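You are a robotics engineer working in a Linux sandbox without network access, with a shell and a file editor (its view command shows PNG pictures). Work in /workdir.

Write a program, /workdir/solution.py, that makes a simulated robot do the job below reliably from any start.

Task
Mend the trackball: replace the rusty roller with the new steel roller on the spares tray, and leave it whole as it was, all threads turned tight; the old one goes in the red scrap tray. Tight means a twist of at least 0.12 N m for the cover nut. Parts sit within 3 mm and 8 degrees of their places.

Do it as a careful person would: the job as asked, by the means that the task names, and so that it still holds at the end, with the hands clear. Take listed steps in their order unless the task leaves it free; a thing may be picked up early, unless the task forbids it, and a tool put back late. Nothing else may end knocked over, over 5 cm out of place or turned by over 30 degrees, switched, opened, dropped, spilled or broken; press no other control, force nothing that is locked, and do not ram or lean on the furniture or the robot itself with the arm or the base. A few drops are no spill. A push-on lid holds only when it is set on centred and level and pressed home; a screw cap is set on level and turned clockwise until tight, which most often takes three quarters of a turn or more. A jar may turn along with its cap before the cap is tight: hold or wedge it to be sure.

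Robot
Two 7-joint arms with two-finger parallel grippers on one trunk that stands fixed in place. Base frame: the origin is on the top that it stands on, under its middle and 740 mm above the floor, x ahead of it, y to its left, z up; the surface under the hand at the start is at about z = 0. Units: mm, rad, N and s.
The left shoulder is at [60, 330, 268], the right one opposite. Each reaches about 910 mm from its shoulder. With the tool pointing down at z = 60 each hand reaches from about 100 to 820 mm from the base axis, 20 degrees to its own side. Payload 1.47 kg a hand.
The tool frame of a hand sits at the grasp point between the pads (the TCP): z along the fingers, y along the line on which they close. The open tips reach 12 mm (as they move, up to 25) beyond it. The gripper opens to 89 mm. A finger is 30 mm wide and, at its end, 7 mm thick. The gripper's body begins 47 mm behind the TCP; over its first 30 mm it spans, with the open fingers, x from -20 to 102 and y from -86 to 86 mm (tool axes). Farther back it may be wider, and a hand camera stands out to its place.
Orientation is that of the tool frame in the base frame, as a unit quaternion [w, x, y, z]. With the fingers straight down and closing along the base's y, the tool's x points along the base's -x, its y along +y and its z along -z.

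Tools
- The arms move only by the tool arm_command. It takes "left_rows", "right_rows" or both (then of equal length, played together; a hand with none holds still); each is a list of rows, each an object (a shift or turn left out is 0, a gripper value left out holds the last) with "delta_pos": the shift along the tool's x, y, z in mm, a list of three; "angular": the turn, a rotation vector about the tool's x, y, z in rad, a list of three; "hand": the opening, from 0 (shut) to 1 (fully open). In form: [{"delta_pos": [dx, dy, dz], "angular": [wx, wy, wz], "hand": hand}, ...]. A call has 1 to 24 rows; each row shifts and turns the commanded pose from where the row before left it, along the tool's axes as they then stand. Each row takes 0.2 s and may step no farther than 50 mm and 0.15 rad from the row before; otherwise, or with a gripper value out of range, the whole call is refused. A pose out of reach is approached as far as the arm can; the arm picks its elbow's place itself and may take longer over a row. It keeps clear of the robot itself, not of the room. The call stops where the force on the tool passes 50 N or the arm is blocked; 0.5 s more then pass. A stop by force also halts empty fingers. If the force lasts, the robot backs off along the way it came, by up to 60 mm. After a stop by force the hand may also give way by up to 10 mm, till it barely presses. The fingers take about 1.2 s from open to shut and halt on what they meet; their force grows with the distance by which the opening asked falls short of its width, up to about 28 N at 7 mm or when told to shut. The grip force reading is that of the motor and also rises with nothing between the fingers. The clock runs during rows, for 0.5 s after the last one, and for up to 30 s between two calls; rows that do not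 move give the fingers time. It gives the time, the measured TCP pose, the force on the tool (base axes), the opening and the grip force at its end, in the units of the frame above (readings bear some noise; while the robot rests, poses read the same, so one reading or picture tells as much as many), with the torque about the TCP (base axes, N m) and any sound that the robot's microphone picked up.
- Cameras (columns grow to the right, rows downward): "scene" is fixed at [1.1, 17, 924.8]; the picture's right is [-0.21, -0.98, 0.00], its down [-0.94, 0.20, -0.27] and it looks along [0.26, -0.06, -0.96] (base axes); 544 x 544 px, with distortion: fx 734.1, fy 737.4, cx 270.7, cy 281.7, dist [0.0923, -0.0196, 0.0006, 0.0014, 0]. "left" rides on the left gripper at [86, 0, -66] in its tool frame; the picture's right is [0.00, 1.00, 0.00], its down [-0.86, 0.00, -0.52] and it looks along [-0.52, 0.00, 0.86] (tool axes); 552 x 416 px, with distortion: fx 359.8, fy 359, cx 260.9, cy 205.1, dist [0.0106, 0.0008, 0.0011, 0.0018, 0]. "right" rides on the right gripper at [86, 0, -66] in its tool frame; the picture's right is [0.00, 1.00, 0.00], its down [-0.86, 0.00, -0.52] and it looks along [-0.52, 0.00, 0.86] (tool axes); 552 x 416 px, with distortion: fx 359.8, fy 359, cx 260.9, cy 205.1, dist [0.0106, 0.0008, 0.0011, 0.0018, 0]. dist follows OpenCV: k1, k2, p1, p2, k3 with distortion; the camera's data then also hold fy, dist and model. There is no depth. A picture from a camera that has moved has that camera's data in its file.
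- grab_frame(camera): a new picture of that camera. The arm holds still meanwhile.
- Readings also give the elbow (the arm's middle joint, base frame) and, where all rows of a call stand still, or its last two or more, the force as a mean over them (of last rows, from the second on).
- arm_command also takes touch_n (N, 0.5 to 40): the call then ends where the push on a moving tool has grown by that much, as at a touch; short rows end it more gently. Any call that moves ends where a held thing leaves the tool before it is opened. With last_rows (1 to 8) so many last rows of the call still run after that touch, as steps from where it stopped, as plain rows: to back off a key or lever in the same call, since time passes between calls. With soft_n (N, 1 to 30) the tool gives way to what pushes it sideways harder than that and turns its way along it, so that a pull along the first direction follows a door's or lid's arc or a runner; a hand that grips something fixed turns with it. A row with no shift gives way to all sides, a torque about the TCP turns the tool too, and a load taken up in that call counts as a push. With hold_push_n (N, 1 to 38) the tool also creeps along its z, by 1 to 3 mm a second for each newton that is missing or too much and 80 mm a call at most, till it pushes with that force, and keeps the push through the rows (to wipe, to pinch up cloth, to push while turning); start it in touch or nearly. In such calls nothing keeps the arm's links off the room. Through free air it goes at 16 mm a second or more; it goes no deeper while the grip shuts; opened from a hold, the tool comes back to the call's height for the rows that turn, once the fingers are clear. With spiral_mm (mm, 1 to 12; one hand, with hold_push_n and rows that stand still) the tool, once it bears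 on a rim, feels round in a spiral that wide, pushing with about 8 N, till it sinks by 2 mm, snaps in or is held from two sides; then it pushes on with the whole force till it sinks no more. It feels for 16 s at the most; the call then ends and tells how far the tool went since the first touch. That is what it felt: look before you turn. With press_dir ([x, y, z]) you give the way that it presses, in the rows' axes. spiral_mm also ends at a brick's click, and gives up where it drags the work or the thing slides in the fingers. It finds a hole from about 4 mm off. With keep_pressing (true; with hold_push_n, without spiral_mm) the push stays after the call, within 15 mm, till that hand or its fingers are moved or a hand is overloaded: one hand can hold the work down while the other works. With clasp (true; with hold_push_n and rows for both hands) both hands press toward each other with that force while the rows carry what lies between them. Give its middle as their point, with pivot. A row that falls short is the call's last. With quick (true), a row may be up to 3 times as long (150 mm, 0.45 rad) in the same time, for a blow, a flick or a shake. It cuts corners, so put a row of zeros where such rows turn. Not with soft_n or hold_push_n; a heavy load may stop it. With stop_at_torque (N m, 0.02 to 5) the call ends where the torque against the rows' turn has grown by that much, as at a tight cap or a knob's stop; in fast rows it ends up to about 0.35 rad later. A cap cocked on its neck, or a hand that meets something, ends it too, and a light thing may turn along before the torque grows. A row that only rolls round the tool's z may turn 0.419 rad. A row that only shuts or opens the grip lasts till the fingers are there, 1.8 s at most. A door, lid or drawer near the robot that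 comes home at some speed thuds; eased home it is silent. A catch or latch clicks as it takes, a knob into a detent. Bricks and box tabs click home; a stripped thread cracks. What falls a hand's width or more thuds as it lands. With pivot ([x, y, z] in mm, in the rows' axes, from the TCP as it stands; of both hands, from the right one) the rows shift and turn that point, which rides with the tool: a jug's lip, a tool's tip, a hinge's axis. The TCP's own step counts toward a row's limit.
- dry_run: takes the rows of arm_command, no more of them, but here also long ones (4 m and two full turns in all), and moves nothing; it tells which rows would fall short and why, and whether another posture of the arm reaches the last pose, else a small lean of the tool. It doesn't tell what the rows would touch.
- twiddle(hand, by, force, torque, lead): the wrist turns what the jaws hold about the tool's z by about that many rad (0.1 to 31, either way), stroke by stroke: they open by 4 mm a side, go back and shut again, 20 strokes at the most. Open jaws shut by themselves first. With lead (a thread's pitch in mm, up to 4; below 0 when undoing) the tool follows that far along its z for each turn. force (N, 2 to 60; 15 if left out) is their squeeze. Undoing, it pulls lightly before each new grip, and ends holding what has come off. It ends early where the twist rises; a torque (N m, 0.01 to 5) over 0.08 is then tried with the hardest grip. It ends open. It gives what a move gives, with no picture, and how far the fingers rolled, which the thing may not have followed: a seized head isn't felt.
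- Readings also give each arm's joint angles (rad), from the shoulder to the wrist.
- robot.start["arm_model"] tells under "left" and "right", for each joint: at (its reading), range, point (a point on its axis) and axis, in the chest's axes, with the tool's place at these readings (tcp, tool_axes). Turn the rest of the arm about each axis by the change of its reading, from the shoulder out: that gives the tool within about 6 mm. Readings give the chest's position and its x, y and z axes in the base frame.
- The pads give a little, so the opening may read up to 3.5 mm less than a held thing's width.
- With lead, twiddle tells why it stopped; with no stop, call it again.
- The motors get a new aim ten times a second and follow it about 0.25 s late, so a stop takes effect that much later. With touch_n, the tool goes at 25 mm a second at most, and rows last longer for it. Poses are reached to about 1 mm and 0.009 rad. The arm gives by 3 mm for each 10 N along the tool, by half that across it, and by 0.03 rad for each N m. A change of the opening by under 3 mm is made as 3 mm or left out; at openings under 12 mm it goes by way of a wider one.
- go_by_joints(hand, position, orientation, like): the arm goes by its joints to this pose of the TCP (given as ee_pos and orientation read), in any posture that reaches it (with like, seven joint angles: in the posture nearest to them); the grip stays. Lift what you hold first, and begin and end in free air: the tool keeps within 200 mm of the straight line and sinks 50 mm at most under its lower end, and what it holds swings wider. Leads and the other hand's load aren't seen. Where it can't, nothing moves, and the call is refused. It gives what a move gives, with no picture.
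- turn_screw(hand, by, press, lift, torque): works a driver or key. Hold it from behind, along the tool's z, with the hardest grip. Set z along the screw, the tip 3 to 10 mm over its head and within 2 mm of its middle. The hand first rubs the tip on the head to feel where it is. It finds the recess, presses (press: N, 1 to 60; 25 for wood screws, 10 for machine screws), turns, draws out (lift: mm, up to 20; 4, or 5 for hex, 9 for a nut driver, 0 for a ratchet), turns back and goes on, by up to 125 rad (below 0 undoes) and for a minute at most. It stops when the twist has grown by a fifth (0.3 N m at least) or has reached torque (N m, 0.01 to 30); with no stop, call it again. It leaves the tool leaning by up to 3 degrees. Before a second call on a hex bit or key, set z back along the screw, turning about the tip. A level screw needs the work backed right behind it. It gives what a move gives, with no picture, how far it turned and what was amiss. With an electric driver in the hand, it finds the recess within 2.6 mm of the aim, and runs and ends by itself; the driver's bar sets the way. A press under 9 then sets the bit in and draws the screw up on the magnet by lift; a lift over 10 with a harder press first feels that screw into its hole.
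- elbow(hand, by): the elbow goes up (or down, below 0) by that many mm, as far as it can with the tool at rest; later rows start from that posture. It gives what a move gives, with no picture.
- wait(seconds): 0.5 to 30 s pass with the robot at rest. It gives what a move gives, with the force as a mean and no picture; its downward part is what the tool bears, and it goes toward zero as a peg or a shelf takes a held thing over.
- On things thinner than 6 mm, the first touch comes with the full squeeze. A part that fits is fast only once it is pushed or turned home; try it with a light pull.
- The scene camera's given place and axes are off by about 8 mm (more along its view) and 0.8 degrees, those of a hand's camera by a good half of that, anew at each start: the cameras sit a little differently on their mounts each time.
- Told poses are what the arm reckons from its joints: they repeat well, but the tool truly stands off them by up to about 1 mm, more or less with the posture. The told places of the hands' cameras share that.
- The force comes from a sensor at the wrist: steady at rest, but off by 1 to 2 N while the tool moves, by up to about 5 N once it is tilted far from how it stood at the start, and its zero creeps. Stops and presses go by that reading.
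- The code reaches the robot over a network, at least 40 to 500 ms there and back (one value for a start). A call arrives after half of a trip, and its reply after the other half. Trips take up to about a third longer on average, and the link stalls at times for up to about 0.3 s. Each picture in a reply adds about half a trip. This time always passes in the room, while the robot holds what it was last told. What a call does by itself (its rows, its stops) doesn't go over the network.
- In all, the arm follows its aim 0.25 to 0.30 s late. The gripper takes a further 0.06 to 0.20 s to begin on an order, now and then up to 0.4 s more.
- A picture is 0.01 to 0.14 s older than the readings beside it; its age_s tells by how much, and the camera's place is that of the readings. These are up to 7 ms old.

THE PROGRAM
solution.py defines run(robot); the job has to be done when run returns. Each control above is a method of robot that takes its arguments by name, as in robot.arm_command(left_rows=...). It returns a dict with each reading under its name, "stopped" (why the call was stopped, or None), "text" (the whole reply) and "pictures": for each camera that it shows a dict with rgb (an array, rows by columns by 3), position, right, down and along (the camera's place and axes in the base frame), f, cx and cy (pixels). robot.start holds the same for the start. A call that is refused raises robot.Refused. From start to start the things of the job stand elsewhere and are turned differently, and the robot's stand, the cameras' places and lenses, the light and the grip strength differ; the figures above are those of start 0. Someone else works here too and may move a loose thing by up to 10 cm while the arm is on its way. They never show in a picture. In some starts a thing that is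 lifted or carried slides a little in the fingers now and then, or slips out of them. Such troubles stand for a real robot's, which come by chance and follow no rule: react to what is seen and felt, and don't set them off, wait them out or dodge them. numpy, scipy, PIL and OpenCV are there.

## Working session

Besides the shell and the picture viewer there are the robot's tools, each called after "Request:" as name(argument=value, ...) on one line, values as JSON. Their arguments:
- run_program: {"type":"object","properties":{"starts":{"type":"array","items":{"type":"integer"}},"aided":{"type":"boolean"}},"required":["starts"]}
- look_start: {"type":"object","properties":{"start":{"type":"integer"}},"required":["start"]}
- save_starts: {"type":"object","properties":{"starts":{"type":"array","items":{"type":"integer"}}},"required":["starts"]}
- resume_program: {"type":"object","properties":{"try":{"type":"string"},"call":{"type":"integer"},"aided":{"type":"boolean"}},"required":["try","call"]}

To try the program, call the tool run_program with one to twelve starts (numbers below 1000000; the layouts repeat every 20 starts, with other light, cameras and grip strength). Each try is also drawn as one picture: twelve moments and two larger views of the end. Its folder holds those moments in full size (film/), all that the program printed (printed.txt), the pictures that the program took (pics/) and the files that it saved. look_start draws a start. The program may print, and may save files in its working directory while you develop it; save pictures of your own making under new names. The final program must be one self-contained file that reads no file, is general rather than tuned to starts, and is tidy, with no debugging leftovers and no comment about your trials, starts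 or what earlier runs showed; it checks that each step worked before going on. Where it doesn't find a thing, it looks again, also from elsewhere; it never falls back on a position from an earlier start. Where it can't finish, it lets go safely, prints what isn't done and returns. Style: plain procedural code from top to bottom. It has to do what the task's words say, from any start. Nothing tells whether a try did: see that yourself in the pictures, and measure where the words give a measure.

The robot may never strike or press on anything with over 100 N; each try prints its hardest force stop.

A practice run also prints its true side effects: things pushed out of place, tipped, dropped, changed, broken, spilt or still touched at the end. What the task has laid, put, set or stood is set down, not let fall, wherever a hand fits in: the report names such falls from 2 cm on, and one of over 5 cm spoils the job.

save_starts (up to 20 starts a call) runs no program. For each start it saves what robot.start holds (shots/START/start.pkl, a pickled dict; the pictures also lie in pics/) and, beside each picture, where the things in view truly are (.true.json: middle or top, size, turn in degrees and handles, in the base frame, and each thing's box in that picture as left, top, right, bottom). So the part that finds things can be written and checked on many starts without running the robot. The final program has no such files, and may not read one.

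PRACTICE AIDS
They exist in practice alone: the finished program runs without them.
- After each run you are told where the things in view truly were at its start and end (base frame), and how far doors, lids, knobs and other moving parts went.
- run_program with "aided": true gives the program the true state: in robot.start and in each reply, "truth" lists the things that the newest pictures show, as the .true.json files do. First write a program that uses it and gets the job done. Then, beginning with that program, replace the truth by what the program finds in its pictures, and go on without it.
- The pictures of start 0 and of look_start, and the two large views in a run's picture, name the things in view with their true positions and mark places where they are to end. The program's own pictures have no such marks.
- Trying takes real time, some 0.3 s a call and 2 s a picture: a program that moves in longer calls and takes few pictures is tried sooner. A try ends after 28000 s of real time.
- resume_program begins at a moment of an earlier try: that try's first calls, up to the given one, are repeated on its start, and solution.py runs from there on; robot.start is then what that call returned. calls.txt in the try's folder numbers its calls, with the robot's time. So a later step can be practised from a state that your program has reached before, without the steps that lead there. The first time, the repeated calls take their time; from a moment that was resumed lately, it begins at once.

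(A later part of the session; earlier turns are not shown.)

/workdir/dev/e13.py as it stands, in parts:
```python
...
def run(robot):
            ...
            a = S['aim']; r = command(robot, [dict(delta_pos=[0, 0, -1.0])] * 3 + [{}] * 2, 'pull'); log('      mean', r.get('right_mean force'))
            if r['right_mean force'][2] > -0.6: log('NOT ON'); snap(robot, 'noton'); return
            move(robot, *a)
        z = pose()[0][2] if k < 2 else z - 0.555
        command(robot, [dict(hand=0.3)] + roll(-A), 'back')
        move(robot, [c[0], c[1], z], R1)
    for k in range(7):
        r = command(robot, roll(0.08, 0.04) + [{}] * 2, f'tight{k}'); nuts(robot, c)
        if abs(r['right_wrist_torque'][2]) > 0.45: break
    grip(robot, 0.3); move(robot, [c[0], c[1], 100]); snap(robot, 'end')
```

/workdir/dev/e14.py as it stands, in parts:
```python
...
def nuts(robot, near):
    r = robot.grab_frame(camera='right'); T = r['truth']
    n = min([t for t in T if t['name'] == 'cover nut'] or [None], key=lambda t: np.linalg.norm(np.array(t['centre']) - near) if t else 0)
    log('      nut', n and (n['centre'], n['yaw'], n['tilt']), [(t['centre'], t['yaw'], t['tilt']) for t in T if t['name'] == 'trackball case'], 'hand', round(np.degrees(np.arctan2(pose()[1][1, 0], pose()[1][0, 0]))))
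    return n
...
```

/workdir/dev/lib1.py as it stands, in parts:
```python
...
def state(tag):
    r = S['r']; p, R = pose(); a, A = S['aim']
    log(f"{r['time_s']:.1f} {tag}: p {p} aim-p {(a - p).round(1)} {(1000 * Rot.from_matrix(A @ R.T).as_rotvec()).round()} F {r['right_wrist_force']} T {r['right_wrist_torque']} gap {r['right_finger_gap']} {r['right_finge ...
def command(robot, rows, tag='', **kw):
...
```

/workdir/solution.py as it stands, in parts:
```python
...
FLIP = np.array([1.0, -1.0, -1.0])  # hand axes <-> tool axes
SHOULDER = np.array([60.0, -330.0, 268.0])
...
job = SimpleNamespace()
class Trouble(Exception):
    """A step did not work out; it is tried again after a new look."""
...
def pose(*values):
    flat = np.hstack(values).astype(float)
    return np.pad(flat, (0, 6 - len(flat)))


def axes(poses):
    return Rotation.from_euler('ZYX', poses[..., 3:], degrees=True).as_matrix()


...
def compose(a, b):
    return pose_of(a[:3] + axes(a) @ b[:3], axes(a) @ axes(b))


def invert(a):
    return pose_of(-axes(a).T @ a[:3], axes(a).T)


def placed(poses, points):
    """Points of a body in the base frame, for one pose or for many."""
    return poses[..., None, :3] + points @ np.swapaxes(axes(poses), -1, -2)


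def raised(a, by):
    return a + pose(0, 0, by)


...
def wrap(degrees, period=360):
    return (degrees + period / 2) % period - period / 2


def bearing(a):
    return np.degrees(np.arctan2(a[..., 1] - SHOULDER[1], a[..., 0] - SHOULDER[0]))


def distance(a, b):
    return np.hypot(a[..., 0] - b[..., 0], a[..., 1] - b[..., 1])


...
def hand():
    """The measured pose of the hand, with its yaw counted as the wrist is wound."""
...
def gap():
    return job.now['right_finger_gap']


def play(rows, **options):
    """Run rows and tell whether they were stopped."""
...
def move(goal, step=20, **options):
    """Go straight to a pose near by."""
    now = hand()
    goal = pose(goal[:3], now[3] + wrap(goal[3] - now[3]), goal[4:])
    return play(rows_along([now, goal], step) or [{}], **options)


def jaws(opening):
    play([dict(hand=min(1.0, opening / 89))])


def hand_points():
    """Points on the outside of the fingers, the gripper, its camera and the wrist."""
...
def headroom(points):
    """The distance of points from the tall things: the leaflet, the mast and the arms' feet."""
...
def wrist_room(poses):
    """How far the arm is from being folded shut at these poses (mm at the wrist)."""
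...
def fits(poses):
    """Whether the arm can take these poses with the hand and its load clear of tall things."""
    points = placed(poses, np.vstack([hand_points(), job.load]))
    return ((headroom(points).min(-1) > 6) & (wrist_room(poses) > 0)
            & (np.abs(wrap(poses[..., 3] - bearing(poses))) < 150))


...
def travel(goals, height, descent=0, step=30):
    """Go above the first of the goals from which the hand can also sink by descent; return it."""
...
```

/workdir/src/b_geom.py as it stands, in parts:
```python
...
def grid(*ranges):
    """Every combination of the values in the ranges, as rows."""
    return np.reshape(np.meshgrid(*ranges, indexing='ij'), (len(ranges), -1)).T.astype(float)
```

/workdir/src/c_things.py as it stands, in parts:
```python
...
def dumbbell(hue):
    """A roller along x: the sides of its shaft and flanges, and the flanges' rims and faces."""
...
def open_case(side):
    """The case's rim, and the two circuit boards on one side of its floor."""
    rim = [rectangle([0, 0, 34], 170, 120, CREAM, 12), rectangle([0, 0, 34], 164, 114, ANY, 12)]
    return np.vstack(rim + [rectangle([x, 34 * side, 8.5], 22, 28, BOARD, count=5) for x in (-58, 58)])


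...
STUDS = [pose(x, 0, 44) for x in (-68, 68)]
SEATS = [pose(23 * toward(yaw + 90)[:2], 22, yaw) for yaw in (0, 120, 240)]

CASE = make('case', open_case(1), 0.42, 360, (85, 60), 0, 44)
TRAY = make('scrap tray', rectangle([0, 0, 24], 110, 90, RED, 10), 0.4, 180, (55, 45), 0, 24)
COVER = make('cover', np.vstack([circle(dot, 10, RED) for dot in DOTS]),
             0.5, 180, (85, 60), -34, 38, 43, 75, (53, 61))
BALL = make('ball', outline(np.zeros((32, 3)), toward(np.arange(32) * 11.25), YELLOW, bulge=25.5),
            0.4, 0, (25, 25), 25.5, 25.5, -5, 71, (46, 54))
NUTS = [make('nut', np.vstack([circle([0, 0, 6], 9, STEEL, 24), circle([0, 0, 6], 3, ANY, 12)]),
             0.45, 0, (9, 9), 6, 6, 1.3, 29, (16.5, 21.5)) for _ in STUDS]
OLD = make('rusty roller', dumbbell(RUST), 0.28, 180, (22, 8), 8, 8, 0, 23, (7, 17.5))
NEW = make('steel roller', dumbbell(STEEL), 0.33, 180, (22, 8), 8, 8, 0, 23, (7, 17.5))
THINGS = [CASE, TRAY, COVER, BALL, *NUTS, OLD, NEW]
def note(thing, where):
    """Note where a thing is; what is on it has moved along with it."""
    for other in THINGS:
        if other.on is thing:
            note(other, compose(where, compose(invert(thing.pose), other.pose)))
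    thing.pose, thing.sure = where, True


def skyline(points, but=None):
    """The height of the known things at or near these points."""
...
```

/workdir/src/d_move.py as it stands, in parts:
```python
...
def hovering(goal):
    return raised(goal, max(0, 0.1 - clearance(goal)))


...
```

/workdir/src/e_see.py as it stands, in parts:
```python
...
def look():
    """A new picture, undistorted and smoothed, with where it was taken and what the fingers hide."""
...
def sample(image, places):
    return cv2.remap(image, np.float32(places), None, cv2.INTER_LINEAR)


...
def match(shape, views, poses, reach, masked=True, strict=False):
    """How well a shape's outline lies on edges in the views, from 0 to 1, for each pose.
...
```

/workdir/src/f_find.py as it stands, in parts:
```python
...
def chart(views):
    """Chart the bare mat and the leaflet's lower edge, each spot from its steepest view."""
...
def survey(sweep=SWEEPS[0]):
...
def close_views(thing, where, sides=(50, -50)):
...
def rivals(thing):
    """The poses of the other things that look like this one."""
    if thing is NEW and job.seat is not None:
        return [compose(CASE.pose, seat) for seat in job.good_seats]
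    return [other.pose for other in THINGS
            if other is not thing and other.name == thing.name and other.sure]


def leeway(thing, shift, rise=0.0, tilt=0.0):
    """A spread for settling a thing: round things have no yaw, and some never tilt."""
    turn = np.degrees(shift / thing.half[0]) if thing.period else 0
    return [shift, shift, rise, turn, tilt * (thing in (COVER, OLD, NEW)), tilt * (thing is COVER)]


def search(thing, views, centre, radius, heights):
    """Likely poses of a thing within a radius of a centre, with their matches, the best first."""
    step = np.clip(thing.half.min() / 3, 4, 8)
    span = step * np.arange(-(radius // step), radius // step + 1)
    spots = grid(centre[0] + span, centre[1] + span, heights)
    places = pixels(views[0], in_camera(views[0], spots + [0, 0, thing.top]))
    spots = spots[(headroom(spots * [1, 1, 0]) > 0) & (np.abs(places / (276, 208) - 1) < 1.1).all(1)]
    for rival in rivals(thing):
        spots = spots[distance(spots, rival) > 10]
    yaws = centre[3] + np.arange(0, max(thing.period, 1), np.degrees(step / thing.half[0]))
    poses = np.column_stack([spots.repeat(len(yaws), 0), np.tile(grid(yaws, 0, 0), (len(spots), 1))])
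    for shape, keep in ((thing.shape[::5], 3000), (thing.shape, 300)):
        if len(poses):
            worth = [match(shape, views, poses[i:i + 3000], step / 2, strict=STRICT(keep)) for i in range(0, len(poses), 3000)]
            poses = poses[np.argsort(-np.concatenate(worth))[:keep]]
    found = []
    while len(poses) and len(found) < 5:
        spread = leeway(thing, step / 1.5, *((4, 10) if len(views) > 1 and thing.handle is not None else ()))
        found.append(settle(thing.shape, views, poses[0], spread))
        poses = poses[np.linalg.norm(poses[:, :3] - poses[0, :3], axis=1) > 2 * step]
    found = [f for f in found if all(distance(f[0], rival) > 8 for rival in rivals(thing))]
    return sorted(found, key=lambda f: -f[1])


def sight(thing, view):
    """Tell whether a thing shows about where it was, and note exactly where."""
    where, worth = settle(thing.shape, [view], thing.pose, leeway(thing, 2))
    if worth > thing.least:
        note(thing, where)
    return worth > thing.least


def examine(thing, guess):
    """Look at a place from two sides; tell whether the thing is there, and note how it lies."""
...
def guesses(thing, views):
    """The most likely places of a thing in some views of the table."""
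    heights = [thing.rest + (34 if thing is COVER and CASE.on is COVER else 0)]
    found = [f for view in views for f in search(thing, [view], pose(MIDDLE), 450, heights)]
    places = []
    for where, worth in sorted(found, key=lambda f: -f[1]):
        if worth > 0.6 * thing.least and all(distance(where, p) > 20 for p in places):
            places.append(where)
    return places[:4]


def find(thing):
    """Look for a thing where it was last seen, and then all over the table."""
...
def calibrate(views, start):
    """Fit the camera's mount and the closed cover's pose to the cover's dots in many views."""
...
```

```bash
cd /workdir; python - <<'E'
s=open('src/e_see.py').read()
s=s.replace('EPS','0.02')
open('src/e_see.py','w').write(s)
s=open('src/f_find.py').read()
a=s.index("    for shape, keep in"); b=s.index("def sight")
s=s[:a]+'''    for shape, keep in ((thing.shape[::5], 3000), (thing.shape, 1000)):
        if len(poses):
            worth = [match(shape, views, poses[i:i + 3000], step / 2) for i in range(0, len(poses), 3000)]
            poses = poses[np.argsort(-np.concatenate(worth) * odds(thing, poses))[:keep]]
    spread = leeway(thing, step / 1.5, len(views) > 1 and thing.handle is not None)
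    found = []
    while len(poses) and len(found) < 6:
        found.append(settle(thing.shape, views, poses[0], spread))
        poses = poses[np.linalg.norm(poses[:, :3] - poses[0, :3], axis=1) > 12]
    found = [f for f in found if all(distance(f[0], rival) > 8 for rival in rivals(thing))]
    return sorted(found, key=lambda f: -f[1])


'''+s[b:]
a=s.index("def leeway"); b=s.index("def search")
s=s[:a]+'''def odds(thing, poses):
    """A thing is less likely to lie on another one than on the mat."""
    return np.where(skyline(poses[..., :3], thing) > 0, 0.75, 1)


def leeway(thing, shift, deep=False):
    """A spread for settling a thing; where depth can be told, also in height and tilt."""
    turn = np.degrees(shift / thing.half[0]) if thing.period else 0
    return [shift, shift, 4 * deep, turn, 2 * turn * deep, 2 * turn * (deep and thing is COVER)]


'''+s[b:]
s=s.replace("for where, worth in sorted(found, key=lambda f: -f[1]):","for where, worth in sorted(found, key=lambda f: -f[1] * odds(thing, f[0])):")
open('src/f_find.py','w').write(s)
s=open('src/c_things.py').read()
s=s.replace("open_case(1), 0.42","open_case(1), 0.4").replace("RED, 10), 0.4,","RED, 10), 0.45,").replace("             0.5, 180, (85","             0.45, 180, (85").replace("dumbbell(RUST), 0.28","dumbbell(RUST), 0.25").replace("dumbbell(STEEL), 0.33","dumbbell(STEEL), 0.3")
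open('src/c_things.py','w').write(s)
E
cat > src/g_handle.py <<'E'
# ---------------------------------------------------------------- handling

def approach(thing, plan):
    """Hover over one of the goals that plan() gives, until a look bears out where the thing is."""
    for _ in range(3):
        if not thing.sure:
            if job.held:
                raise Trouble(f'the {thing.name} is not where it was')
            find(thing)
        before, goal = thing.pose, travel(plan())
        view = look()
        if job.held:
            refit(view)
        thing.sure = sight(thing, view)
        if thing.sure and distance(before, thing.pose) < 5:
            return min(plan(), key=lambda other: np.abs(wrap(other - goal)).sum())
    raise Trouble(f'the {thing.name} cannot be made out from above')


def sink(goal, beyond=0.0, push=5.0):
    """Go down to a goal, or till something is touched; return the height that is left."""
    near = raised(goal, min(15, max(0, hand()[2] - goal[2])))
    if not move(near, 6, touch_n=6):
        move(near)
        move(raised(goal, -beyond), 1 if job.held else 3, touch_n=push)
    if job.held and gap() < job.held.widths[0]:
        raise Trouble(f'the {job.held.name} slipped out')
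    return hand()[2] - goal[2]


def grips(thing):
    """Hand poses that grip a thing: upright and by its middle where possible, else leaning."""
    turns = {COVER.name: (90, -90), NEW.name: (0, 180), OLD.name: (0, 180)}.get(thing.name, range(0, 360, 30))
    handles = [(0, turn) for turn in turns]
    odd = handles
    if thing.name in (OLD.name, NEW.name):
        high = -19 * np.copysign(1, thing.pose[4])
        odd = [(high, 0), (high, 180), (-high, 0), (-high, 180), (0, 90), (0, -90)]
        handles = odd if abs(thing.pose[4]) > 8 or thing.misses % 3 == 2 else handles + odd
    goals = []
    for pitch in (0, -15, -25, 15, -35, 25, -45, 35):
        for along, turn in odd if pitch else handles:
            middle = placed(thing.pose, np.array([[along, 0, thing.handle]]))[0]
            goals.append(compose(pose(middle, thing.pose[3] + turn, pitch), pose(-10 * np.sign(pitch), 0, 21)))
    return goals


def lengthwise(thing, goal):
    """Whether the jaws would close on a roller's ends."""
    return thing.name in (OLD.name, NEW.name) and abs(wrap(goal[3] - thing.pose[3], 180)) > 45


def easiest(thing, goals):
    """Goals in the order to try: clear of other things first, then by lean and by turn."""
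    def cost(goal):
        points = placed(goal, hand_points())
        crowded = (points[:, 2] < skyline(points, thing) + 3).any()
        offset = distance(goal, thing.pose) > 3 or lengthwise(thing, goal)
        return crowded, round(abs(goal[4])), offset, abs(wrap(goal[3] - bearing(goal))) > 120, 
    return sorted(goals, key=cost)


def grip(thing):
    """Find a thing and shut the jaws on it."""
    jaws(thing.opening)
    goal = approach(thing, lambda: (jaws(thing.opening), easiest(thing, grips(thing)))[1])
    extra = 33 * lengthwise(thing, goal)
    if extra:
        jaws(thing.opening + extra)
    if sink(goal) < 3.5:
        jaws(0)
        if thing.widths[0] < gap() - extra < thing.widths[1]:
            return
    thing.sure, thing.misses = False, thing.misses + 1
    raise Trouble(f'the grip on the {thing.name} missed')


def take(thing):
    grip(thing)
    job.held, job.grasp = thing, compose(invert(hand()), thing.pose)
    if not thing.period:
        job.grasp = pose(job.grasp[:3])
    if distance(job.grasp, np.zeros(2)) < 30 and abs(hand()[4]) < 5:
        job.grasp[1] = 0
    for other in THINGS:
        if thing in (other, other.on):
            other.on = None


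def refit(view):
    """Note how the load sits in the hand, for it may have slid."""
    thing = job.held
    spread = {COVER.name: [0.3, 2, 1, 0.5, 0.3, 3], BALL.name: [2, 0.3, 0.5],
              NUTS[0].name: [1.5, 0.3, 0.5]}.get(thing.name, [2, 0.3, 0.5, 0.5, 3])
    where, worth = settle(thing.shape, [view], compose(hand(), job.grasp), spread, masked=False)
    if worth > 0.6 * thing.least:
        job.grasp = compose(invert(hand()), where)


def let_go():
    """Open the jaws a little and rise clear."""
    if job.now['right_finger_force'] > 4:
        jaws(max(gap() + 7, 23) if gap() < 25 else gap() + 14)
    if job.held:
        job.held.pose, job.held = compose(hand(), job.grasp), None
    move(hovering(hand()), 15)


def holding(targets):
    """The hand poses that bring the load to these poses."""
    return [compose(target, invert(job.grasp)) for target in targets]


def free_spots(thing):
    """Poses on the bare mat with room for a thing and the fingers, the nearest first."""
    bare = job.mat * (skyline(CHART) == 0) * (headroom(CHART) > 15)
    room = CELL * cv2.distanceTransform(np.uint8(np.pad(bare, 1)), cv2.DIST_L2, 5)[1:-1, 1:-1]
    spots = CHART[::5, ::5][room[::5, ::5] > thing.half[1] + (12 if thing is COVER else 30)]
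    spots = spots[(distance(spots, SHOULDER) > 245) & (distance(spots, SHOULDER) < 600)]
    now = compose(hand(), job.grasp)
    poses = np.array([pose(spot[:2], thing.rest, now[3] + turn)
                      for spot in spots for turn in range(-90, 91, 30)]).reshape(-1, 6)
    if not len(poses):
        return poses
    places = (placed(poses, thing.underside)[..., 1::-1] - CHART[0, 0, 1::-1]) / CELL
    poses = poses[sample(room, places).min(1) > (12 if thing is COVER else 24)]
    return poses[np.argsort(distance(poses, now) + 0.7 * np.abs(poses[:, 3] - now[3]))]


def put_aside():
    """Set the load down on the bare mat."""
    thing = job.held
    for _ in range(4):
        goal = travel(holding(free_spots(thing)[:400]))
        if sink(goal, 6, 2) < 5:
            let_go()
            thing.pose = pose(thing.pose[:2], thing.rest, thing.pose[3])
            return
        blocked = compose(goal, job.grasp)
        job.mat[distance(CHART, blocked) < thing.half[1] + 10] = 0
    raise Trouble(f'there is no room to put the {thing.name} down')


def take_square(thing):
    """Take a thing upright and by its middle, if need be by way of a better spot on the mat."""
    for _ in range(3):
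        take(thing)
        if (distance(job.grasp, np.zeros(2)) < 5 and np.abs(job.grasp[4:]).max() < 8
                and abs(hand()[4]) < 5 and not lengthwise(thing, hand())):
            return
        put_aside()
    raise Trouble(f'the {thing.name} cannot be gripped squarely')


def seat(goal, slack):
    """Lower the load till it rests at most slack above a goal, feeling about if it is held up."""
    for shift in ((0, 0), (0, 0), (1.2, 0), (-1.2, 0), (0, 1.2), (0, -1.2), (2.4, 0), (-2.4, 0)):
        left = sink(compose(goal, pose(shift)), 4, 2)
        if left < slack:
            return
        if left > 16:
            break
        move(raised(hand(), 3))
    raise Trouble(f'the {job.held.name} does not go into its place')


def lies_at(thing, where, shift, tilt=6):
    return (thing.sure and np.linalg.norm(thing.pose[:3] - where[:3]) < shift
            and (not thing.period or np.abs([wrap(thing.pose[3] - where[3], 180), *thing.pose[4:]]).max() < tilt))


def bring(thing, base, places, slack, done):
    """Move a thing to one of some places on another thing, and see that it lies there."""
    if not base.sure:
        find(base)
    if not thing.sure:
        find(thing)
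    if not done():
        take_square(thing)
        goal = approach(base, lambda: holding(compose(base.pose, place) for place in places))
        seat(goal, slack)
        let_go()
        thing.pose = compose(goal, job.grasp)
        thing.sure = examine(thing, thing.pose)
        if not done():
            base.sure = False
            raise Trouble(f'the {thing.name} does not lie as it should')
    thing.on = base


E
cat > src/h_task.py <<'E'
# ---------------------------------------------------------------- the nuts

def twist(degrees, per_row, **options):
    """Turn the hand anticlockwise about its axis, following the thread; tell whether it stopped."""
    count = int(np.ceil(abs(degrees) / per_row))
    row = dict(angular=[0, 0, -np.radians(degrees) / count],
               delta_pos=[0, 0, -THREAD_PITCH * degrees / 360 / count])
    return play([row] * count, **options)


def stroke_at(stud):
    """The first heading and the length of the longest anticlockwise stroke over a stud."""
    headings = bearing(stud) + np.arange(-145, 146, 5)
    free = headings[fits(grid(*stud[:2], 66, headings, 0, 0)) & fits(grid(*stud[:2], 105, headings, 0, 0))]
    run = max(np.split(free, np.flatnonzero(np.diff(free) > 6) + 1), key=len)
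    stroke = min(270, (len(run) - 1) // 9 * 45)
    return (run.mean() - stroke / 2, stroke) if stroke > 0 else (0, 0)


def over_stud(nut, end):
    """The hand pose on a nut at the start (0) or the end (1) of an anticlockwise stroke."""
    stud = compose(CASE.pose, nut.stud)
    first, stroke = stroke_at(stud)
    if stroke < 90:
        raise Trouble('there is no room to turn the nut')
    return pose(stud[:2], stud[2] + nut.handle + 21 + THREAD_PITCH * nut.undone / 360, first + end * stroke)


def pinch(nut, goal):
    """Shut the jaws on a nut that is on its stud."""
    if sink(goal) < 3.5:
        jaws(0)
        if nut.widths[0] < gap() < nut.widths[1]:
            return
    nut.sure = COVER.sure = False
    raise Trouble('the grip on the nut missed')


def threaded():
    """Pull lightly at the nut in the hand and tell whether its thread holds it."""
    here = hand()
    held = move(raised(here, 6), 1, touch_n=3) and gap() > NUTS[0].widths[0]
    if held:
        move(here)
    return held


def on_stud(nut):
    """Tell whether a nut is on its stud, after a new look if that is in doubt."""
    if not nut.sure:
        find(nut)
    stud = compose(CASE.pose, nut.stud)
    return distance(nut.pose, stud) < 3 and nut.pose[2] < stud[2] + 8


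def take_nut_off(nut):
    make_room()
    if not on_stud(nut):
        if skyline(nut.pose[:3], nut) > 0:
            take(nut)
            put_aside()
        return
    jaws(nut.opening)
    goal = approach(COVER, lambda: [over_stud(nut, 0)])
    stroke = stroke_at(goal)[1]
    for _ in range(10 * 360 // stroke):
        pinch(nut, goal)
        twist(stroke, 23)
        if not threaded():
            job.held, job.grasp, nut.on = nut, pose(0, 0, -nut.handle - 21), None
            put_aside()
            return
        nut.undone += stroke
        goal = raised(goal, THREAD_PITCH * stroke / 360)
        jaws(27)
        twist(-stroke, 23)
    raise Trouble('the nut does not come off')


def start_nut(nut):
    """Set a nut on its stud and give it its first turn."""
    take_square(nut)
    approach(COVER, lambda: [over_stud(nut, 1)])
    stud = compose(CASE.pose, nut.stud)
    goal = pose(stud[:3], hand()[3])
    goal[:3] += [0, 0, 5.6] - axes(goal) @ job.grasp[:3]
    seat(goal, 2.5)
    play([{}] * 4, hold_push_n=3)
    turned = min(180, stroke_at(stud)[1])
    twist(-turned, 15, hold_push_n=3, pivot=(FLIP * job.grasp[:3]).tolist())
    if not threaded():
        raise Trouble('the nut did not catch its thread')
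    nut.undone = min(nut.undone, 5 * 360) - turned
    let_go()
    nut.pose, nut.on = raised(stud, 5), CASE


def torque():
    return job.now['right_wrist_torque'][2]


def firm_up():
    """Turn the gripped nut on in small steps; return the twist that it was seen to hold."""
    idle, held = job.idle_torque, [0, 0]
    for _ in range(20):
        twist(-3.5, 4)
        play([{}] * 2)
        held.append(torque() - idle)
        if sorted(held)[-2] > 1.6 * TIGHT:
            break
    return sorted(held)[-2]


def put_nut_on(nut):
    make_room()
    if not on_stud(nut):
        start_nut(nut)
    jaws(nut.opening)
    goal = approach(COVER, lambda: [over_stud(nut, 1)])
    stroke = stroke_at(goal)[1]
    snug = False
    for _ in range(12 * 360 // stroke):
        job.idle_torque = torque()
        pinch(nut, goal)
        before = hand()[3]
        if snug and firm_up() > 1.1 * TIGHT:
            let_go()
            nut.pose = compose(CASE.pose, nut.stud)
            return
        if snug:
            snug = False
        elif nut.undone > stroke + 90:
            twist(-stroke, 23)
        else:
            snug = twist(-stroke, 7, stop_at_torque=TIGHT)
        turned = before - hand()[3]
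        goal = raised(goal, -THREAD_PITCH * min(turned, nut.undone) / 360)
        nut.undone = max(0, nut.undone - turned)
        jaws(27)
        twist(turned, 23)
    raise Trouble('the nut does not get tight')


# ---------------------------------------------------------------- the job

def get_bearings():
    """Find the closed trackball, set the camera's mount right by it, and find the rest."""
    CASE.on = COVER
    for sweep in SWEEPS:
        views = survey(sweep)
        for guess in guesses(COVER, views)[:2]:
            where = calibrate(views + close_views(COVER, guess, (110, 35, -35, -110)), guess)
            if where is None:
                continue
            for part, place in ((CASE, pose(0)), (COVER, pose(0)), (BALL, BALL_SEAT), *zip(NUTS, STUDS)):
                part.pose, part.sure, part.on = compose(where, place), True, CASE
            CASE.on, COVER.on = COVER, None
            if sweep is SWEEPS[0]:
                chart(views)
            for other in (TRAY, NEW):
                if not any(examine(other, guess) for guess in guesses(other, views)):
                    find(other)
            return
    raise Trouble('the trackball is nowhere to be seen')


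def slide(shift):
    """Slide the covered trackball over the mat by its collar."""
    grip(COVER)
    before = hand()
    move(before + pose(shift), 4, touch_n=15)
    moved = pose(hand()[:2] - before[:2])
    note(COVER, COVER.pose + moved)
    job.slid = job.slid + moved[:2]
    let_go()
    if not examine(COVER, COVER.pose):
        COVER.sure = False


def make_room():
    """Slide the trackball out by the least that lets the hand turn freely over both nuts."""
    if not COVER.sure:
        find(COVER)
    jaws(NUTS[0].opening)
    own = np.abs((CHART - CASE.pose[:3]) @ axes(CASE.pose))[..., :2] < CASE.half + 22
    bare = np.float32((job.mat | own.all(-1)) * (headroom(CHART) > 10))
    shifts = grid(np.arange(-150, 151, 6), np.arange(-150, 151, 6))
    for shift in shifts[np.argsort(np.hypot(*shifts.T))]:
        studs = [compose(CASE.pose + pose(shift), stud) for stud in STUDS]
        spare = 4 if shift.any() else 0
        if all(wrist_room(pose(stud[:2], 105)) > spare and stroke_at(stud)[1] >= 135 for stud in studs):
            if not shift.any():
                return
            swept = placed(np.linspace(CASE.pose, CASE.pose + pose(shift), 8), CASE.underside)
            if sample(bare, (swept[..., 1::-1] - CHART[0, 0, 1::-1]) / CELL).min() > 0.5:
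                return slide(shift)
    raise Trouble('the nuts cannot be brought within reach')


def slide_back():
    if np.hypot(*job.slid) > 4:
        slide(-job.slid)


def take_cover_off():
    survey()
    if not COVER.sure:
        find(COVER)
    if CASE.on is COVER or COVER.pose[2] > COVER.rest + 4:
        take(COVER)
        put_aside()
        COVER.sure = examine(COVER, COVER.pose)
    views = close_views(CASE, CASE.pose)
    fitted = [(*settle(open_case(side), views, CASE.pose, leeway(CASE, 2)), side) for side in (1, -1)]
    where, worth, job.side = max(fitted, key=lambda f: f[1])
    CASE.shape, CASE.sure = open_case(job.side), False
    if worth < CASE.least:
        find(CASE)
        raise Trouble('the open case is not where it was')
    note(CASE, where)


def take_ball_out():
    places = [pose(0, 0, 70, yaw) for yaw in range(0, 360, 45)]
    bring(BALL, COVER, places, 4, lambda: lies_at(BALL, compose(COVER.pose, places[0]), 8))


def find_rusty_roller():
    if not CASE.sure:
        find(CASE)
    views = close_views(CASE, raised(CASE.pose, -20))
    CASE.sure = sight(CASE, views[0])
    seats = [compose(pose(0, 0, 0, 90 - 90 * job.side), place) for place in SEATS]
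    rust = [settle(OLD.shape, views, compose(CASE.pose, place), leeway(OLD, 1)) for place in seats]
    worst = int(np.argmax([worth for _, worth in rust]))
    if not CASE.sure or rust[worst][1] < OLD.least:
        raise Trouble('no rusty roller is to be seen in the case')
    job.seat, job.good_seats = seats.pop(worst), seats
    OLD.pose, OLD.sure, OLD.on = rust[worst][0], True, CASE


def scrap_old_roller():
    def scrapped():
        within = np.abs(compose(invert(TRAY.pose), OLD.pose)[:3])
        return OLD.sure and (within < [*TRAY.half - 8, 18]).all()

    places = [pose(x, 0, 12.4, yaw) for x in (0, 15, -15) for yaw in range(0, 360, 30)]
    bring(OLD, TRAY, places, 5, scrapped)


def fit_new_roller():
    places = [compose(job.seat, pose(0, 0, 0, yaw)) for yaw in (0, 180)]
    bring(NEW, CASE, places, 10.5, lambda: lies_at(NEW, compose(CASE.pose, job.seat), 3))


def put_ball_in():
    places = [BALL_SEAT + pose(0, 0, 0, yaw) for yaw in range(0, 360, 45)]
    bring(BALL, CASE, places, 4, lambda: lies_at(BALL, compose(CASE.pose, BALL_SEAT), 3))


def put_cover_on():
    if not COVER.sure:
        find(COVER)
    if not lies_at(COVER, CASE.pose, 2.5, 1.5):
        if COVER.pose[2] > COVER.rest + 4:
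            take(COVER)
            put_aside()
        find(CASE)
        take_square(COVER)
        travel(holding([CASE.pose]))
        refit(look())
        seat(holding([CASE.pose])[0], 2.5)
        let_go()
        COVER.sure = examine(COVER, CASE.pose)
        if not lies_at(COVER, CASE.pose, 2.5, 1.5):
            raise Trouble('the cover does not lie as it should')
    CASE.on = COVER


def empty_hand():
    """Set down what is still held, note what is lost, and rise clear."""
    if job.held and gap() > job.held.widths[0]:
        put_aside()
    elif job.held:
        job.held.pose = pose(hand()[:2], job.held.rest, job.held.pose[3])
        job.held.sure, job.held = False, None
    let_go()


def attempt(step, *arguments):
    for _ in range(TRIES):
        try:
            empty_hand()
            step(*arguments)
            return True
        except (Trouble, job.robot.Refused) as trouble:
            print(f'{step.__name__}: {trouble}')
    return False


def run(robot):
    job.robot, job.now = robot, robot.start
    job.mount = job.held = job.seat = None
    job.leaflet, job.slid = (340, 0), np.zeros(2)
    for thing in THINGS:
        thing.pose, thing.on, thing.sure, thing.misses = None, None, False, 0
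    for nut, stud in zip(NUTS, STUDS):
        nut.stud, nut.undone = stud, 0
    plan = [(park_arms,), (get_bearings,), *((take_nut_off, nut) for nut in NUTS), (take_cover_off,),
            (take_ball_out,), (find_rusty_roller,), (scrap_old_roller,), (fit_new_roller,),
            (put_ball_in,), (put_cover_on,), *((put_nut_on, nut) for nut in NUTS), (slide_back,)]
    while plan and attempt(*plan[0]):
        plan.pop(0)
    if not attempt(empty_hand):
        let_go()
    move(raised(hand(), 30))
    if plan:
        print('Not done:', ', '.join(step[0].__name__.replace('_', ' ') for step in plan))
    else:
        print('The trackball is mended.')
E
sed -i 's/^SEATS = \[/BALL_SEAT = pose(0, 0, 41)\nSEATS = [/' src/c_things.py
cat > dev/trace.py <<'E'


# ================================================================ development trace
import pickle, time, traceback
np.set_printoptions(precision=1, suppress=True, linewidth=220)
META = []; DEPTH = [0]; TRUTH = [None]
TNAME = {'case': 'trackball case', 'cover': 'trackball cover', 'nut': 'cover nut'}
TZ = {'case': 22, 'cover': 46, 'scrap tray': 12}
def log(*a):
    with open('log.txt', 'a') as f: print('%6.1f' % job.now['time_s'], '  ' * DEPTH[0], *a, file=f)
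def terr(thing, where=None):
    where = thing.pose if where is None else where
    T = [t for t in TRUTH[0] or [] if t['name'] == TNAME.get(thing.name, thing.name) and 'centre' in t]
    if not T or where is None: return ''
    c = placed(where, np.array([[0, 0, TZ.get(thing.name, 0)]]))[0]
    t = min(T, key=lambda t: np.linalg.norm(c - t['centre']))
    return 'ERR %s yaw %.1f tilt %s' % (c - t['centre'], wrap(where[3] - t['yaw'], 180) if thing.period else 0, t.get('tilt'))
class Spy:
    def __init__(self, robot): self.r = robot; self.n = 0; self.start = robot.start; self.Refused = robot.Refused
    def __getattr__(self, name):
        f = getattr(self.r, name)
        def call(**kw):
            r = f(**kw); self.n += 1
            if name == 'grab_frame':
                TRUTH[0] = r.get('truth')
                META.append(dict(call=self.n, hand=hand(), gap=gap(), truth=TRUTH[0], mount=job.mount, pic={k: v for k, v in r['pictures']['right'].items() if k != 'rgb'}))
                cv2.imwrite('v%03d.png' % (len(META) - 1), r['pictures']['right']['rgb'][..., ::-1])
            elif name == 'dry_run':
                if 'short' in r['text']: log('dry:', r['text'][:150].replace('\n', ' '))
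            else:
                job.now = r
                heard = [l for l in r['text'].split('\n') if 'sound' in l or 'heard' in l or 'thud' in l]
                if (r['stopped'] and not any(k in kw for k in ('touch_n', 'stop_at_torque'))) or heard or 'short' in r['text'] or (r['stopped'] and 'grew' not in r['stopped']):
                    log('CALL', self.n, r['stopped'], heard, 'short' in r['text'], hand(), r['right_wrist_force'], gap())
            return r
        return call
def short(x):
    if isinstance(x, SimpleNamespace): return getattr(x, 'name', 'view')
    if isinstance(x, np.ndarray): return str(x) if x.size < 8 else 'array'
    if isinstance(x, (float, np.floating)): return '%.2f' % x
    if isinstance(x, (int, bool, np.bool_, str)) or x is None: return str(x)
    return '.'
def traced(name, enter=False, after=None):
    f = globals()[name]
    def g(*a, **k):
        if enter: log('>', name, *map(short, a), '(call %d)' % job.robot.n); DEPTH[0] += 1
        try: r = f(*a, **k)
        except Trouble as e:
            if enter: log('!!', name, e)
            raise
        finally:
            if enter: DEPTH[0] -= 1
        if after: log(name, *after(r, *a))
        return r
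    g.__name__ = name; globals()[name] = g
WORTH = []
_settle = settle
def settle(*a, **k):
    r = _settle(*a, **k); WORTH.append(r); return r
for n in 'get_bearings take_nut_off take_cover_off take_ball_out find_rusty_roller scrap_old_roller fit_new_roller put_ball_in put_cover_on put_nut_on slide_back slide start_nut find put_aside'.split(): traced(n, True)
traced('sight', after=lambda r, t, v: (t.name, 'v%d' % (len(META) - 1), r, '%.2f' % WORTH[-1][1], WORTH[-1][0], terr(t, WORTH[-1][0])))
traced('examine', after=lambda r, t, g: (t.name, 'v%d' % (len(META) - 1), r, g[:3], '->', t.pose, terr(t), BEST[0]))
BEST = [None]
_search = search
def search(*a):
    r = _search(*a); BEST[0] = ' '.join('%.2f' % w for p, w in r[:3]); return r
traced('refit', after=lambda r, v: (job.held.name, 'v%d' % (len(META) - 1), '%.2f' % WORTH[-1][1], job.grasp, terr(job.held, compose(hand(), job.grasp))))
traced('sink', after=lambda r, g, *a: ('left %.1f' % r, 'xy', hand()[:2] - g[:2], g, job.now['right_wrist_force']))
traced('take', after=lambda r, t: (t.name, 'gap', gap(), 'force', job.now['right_finger_force'], job.grasp))
traced('threaded', after=lambda r: (r, gap(), hand()[:3]))
traced('firm_up', after=lambda r: ('%.3f' % r, job.now['right_finger_force']))
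traced('calibrate', after=lambda r, *a: (r, terr(COVER, r), job.mount))
traced('chart', after=lambda r, *a: (np.array(job.leaflet) * [1, 100],))
_twist = twist
def twist(d, p, **k):
    r = _twist(d, p, **k)
    if k: log('twist', round(d), r, hand(), job.now['right_wrist_force'], job.now['right_wrist_torque'], [round(n.undone) for n in NUTS])
    return r
_run = run
def run(robot):
    job.now = robot.start; t0 = time.process_time()
    try: _run(Spy(robot))
    except Exception as e:
        log(traceback.format_exc()); print('CRASH', repr(e))
    log('END cpu %.0f' % (time.process_time() - t0), 'calls', job.robot.n, 'pics', len(META))
    pickle.dump(META, open('meta.pkl', 'wb'))
E
cat > build.sh <<'E'
#!/bin/bash
cd /workdir; cat src/[a-h]_*.py > solution.py
[ "$1" = final ] || cat dev/trace.py >> solution.py
python -c "import solution" && wc -l solution.py
E
chmod +x build.sh; ./build.sh
```

```text
1189 solution.py
```

Request:
run_program(starts=[1,2,4], aided=true)

```text
start 1: the program ran to its end; ended at 755 s after 469 calls; force stops 0; side effects: tb nut is still touched; picture: runs/020_start1/film.png
truly, at the start (base frame, mm): trackball case middle [218.0, -97.0, 22.0], turned -98.0 degrees; steel roller middle [391.0, -211.0, 8.0], turned -105.0 degrees; ball middle [218.0, -97.0, 41.0], turned -98.0 degrees; trackball cover middle [218.0, -97.0, 46.0], turned -98.0 degrees; cover nut middle [228.0, -30.0, 44.0], turned -98.0 degrees; cover nut middle [208.0, -164.0, 44.0], turned -98.0 degrees; red scrap tray top [388.0, 94.0, 4.0], turned 88.0 degrees; leaflet middle [560.0, -81.0, 133.0], turned -90.0 degrees; scrap tray middle [388.0, 94.0, 12.0], turned -92.0 degrees; spares tray middle [260.0, -380.0, 8.0], turned -73.0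 degrees
truly, at the end (base frame, mm): trackball case middle [218.0, -98.0, 22.0], turned -98.0 degrees; ball middle [218.0, -98.0, 41.0], turned -97.0 degrees; trackball cover middle [218.0, -98.0, 46.0], turned -98.0 degrees; cover nut middle [230.0, 41.0, 6.0], turned -13.0 degrees; cover nut middle [277.0, -238.0, 6.0], turned -12.0 degrees; rusty roller middle [387.0, 97.0, 12.0], turned 88.0 degrees; red scrap tray top [388.0, 94.0, 4.0], turned 88.0 degrees; spares tray middle [260.0, -380.0, 8.0], turned -73.0 degrees; leaflet middle [560.0, -81.0, 133.0], turned -90.0 degrees; scrap tray middle [388.0, 94.0, 12.0], turned -92.0 degrees
put_ball_in: the case is not where it was
put_nut_on: the grip on the nut missed
CRASH ValueError('The truth value of an array with more than one element is ambiguous. Use a.any() or a.all()')

start 2: the program ran to its end; ended at 848 s after 491 calls; force stops 0; side effects: none; picture: runs/020_start2/film.png
truly, at the start (base frame, mm): trackball case middle [278.0, -134.0, 22.0], turned -40.0 degrees; steel roller middle [356.0, -302.0, 8.0], turned 65.0 degrees; ball middle [278.0, -134.0, 41.0], turned -40.0 degrees; trackball cover middle [278.0, -134.0, 46.0], turned -40.0 degrees; cover nut middle [226.0, -90.0, 44.0], turned -40.0 degrees; cover nut middle [329.0, -177.0, 44.0], turned -40.0 degrees; red scrap tray top [363.0, 119.0, 4.0], turned 74.0 degrees; leaflet middle [556.0, -125.0, 133.0], turned -95.0 degrees; scrap tray middle [363.0, 119.0, 12.0], turned -106.0 degrees; spares tray middle [241.0, -371.0, 8.0], turned -103.0 degrees
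truly, at the end (base frame, mm): trackball case middle [277.0, -134.0, 22.0], turned -40.0 degrees; steel roller middle [291.0, -116.0, 22.0], turned -41.0 degrees; steel roller middle [254.0, -130.0, 22.0], turned 80.0 degrees; steel roller middle [285.0, -156.0, 22.0], turned -160.0 degrees; ball middle [370.0, -49.0, 25.0], turned -41.0 degrees; trackball cover middle [190.0, 71.0, 12.0], turned -10.0 degrees; cover nut middle [179.0, -40.0, 6.0], turned 55.0 degrees; cover nut middle [380.0, -220.0, 6.0], turned -60.0 degrees; rusty roller middle [364.0, 120.0, 12.0], turned 74.0 degrees; red scrap tray top [363.0, 119.0, 4.0], turned 74.0 degrees; leaflet middle [556.0, -125.0, 133.0], turned -95.0 degrees; scrap tray middle [363.0, 119.0, 12.0], turned -106.0 degrees; spares tray middle [241.0, -371.0, 8.0], turned -103.0 degrees
put_ball_in: the case is not where it was
put_ball_in: the case is not where it was
put_ball_in: the case is not where it was
put_ball_in: the case is not where it was
put_ball_in: the case is not where it was
put_ball_in: the case is not where it was
Not done: put ball in, put cover on, put nut on, put nut on, slide back

start 4: the program ran to its end; ended at 422 s after 214 calls; force stops 0; side effects: none; picture: runs/020_start4/film.png
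truly, at the start (base frame, mm): trackball case middle [171.0, -20.0, 22.0], turned -89.0 degrees; steel roller middle [306.0, 24.0, 8.0], turned -8.0 degrees; ball middle [171.0, -20.0, 41.0], turned -89.0 degrees; trackball cover middle [171.0, -20.0, 46.0], turned -89.0 degrees; cover nut middle [170.0, 48.0, 44.0], turned -89.0 degrees; cover nut middle [172.0, -88.0, 44.0], turned -89.0 degrees; red scrap tray top [347.0, 129.0, 4.0], turned 120.0 degrees; scrap tray middle [347.0, 129.0, 12.0], turned -60.0 degrees; leaflet middle [553.0, -59.0, 133.0], turned -94.0 degrees; spares tray middle [239.0, -323.0, 8.0], turned -91.0 degrees
truly, at the end (base frame, mm): trackball case middle [171.0, -21.0, 22.0], turned -90.0 degrees; ball middle [171.0, -21.0, 41.0], turned -90.0 degrees; trackball cover middle [171.0, -22.0, 46.0], turned -90.0 degrees; cover nut middle [170.0, 121.0, 6.0], turned -17.0 degrees; red scrap tray top [347.0, 129.0, 4.0], turned 120.0 degrees; scrap tray middle [347.0, 129.0, 12.0], turned -60.0 degrees; spares tray middle [239.0, -323.0, 8.0], turned -91.0 degrees; leaflet middle [553.0, -59.0, 133.0], turned -94.0 degrees
take_cover_off: there is no way for the arm to get there
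take_cover_off: there is no way for the arm to get there
take_cover_off: there is no way for the arm to get there
take_cover_off: there is no way for the arm to get there
take_cover_off: there is no way for the arm to get there
take_cover_off: there is no way for the arm to get there
empty_hand: there is no way for the arm to get there
empty_hand: there is no way for the arm to get there
empty_hand: there is no way for the arm to get there
empty_hand: there is no way for the arm to get there
empty_hand: there is no way for the arm to get there
empty_hand: there is no way for the arm to get there
Not done: take cover off, take ball out, find rusty roller, scrap old roller, fit new roller, put ball in, put cover on, put nut on, put nut on, slide back
```

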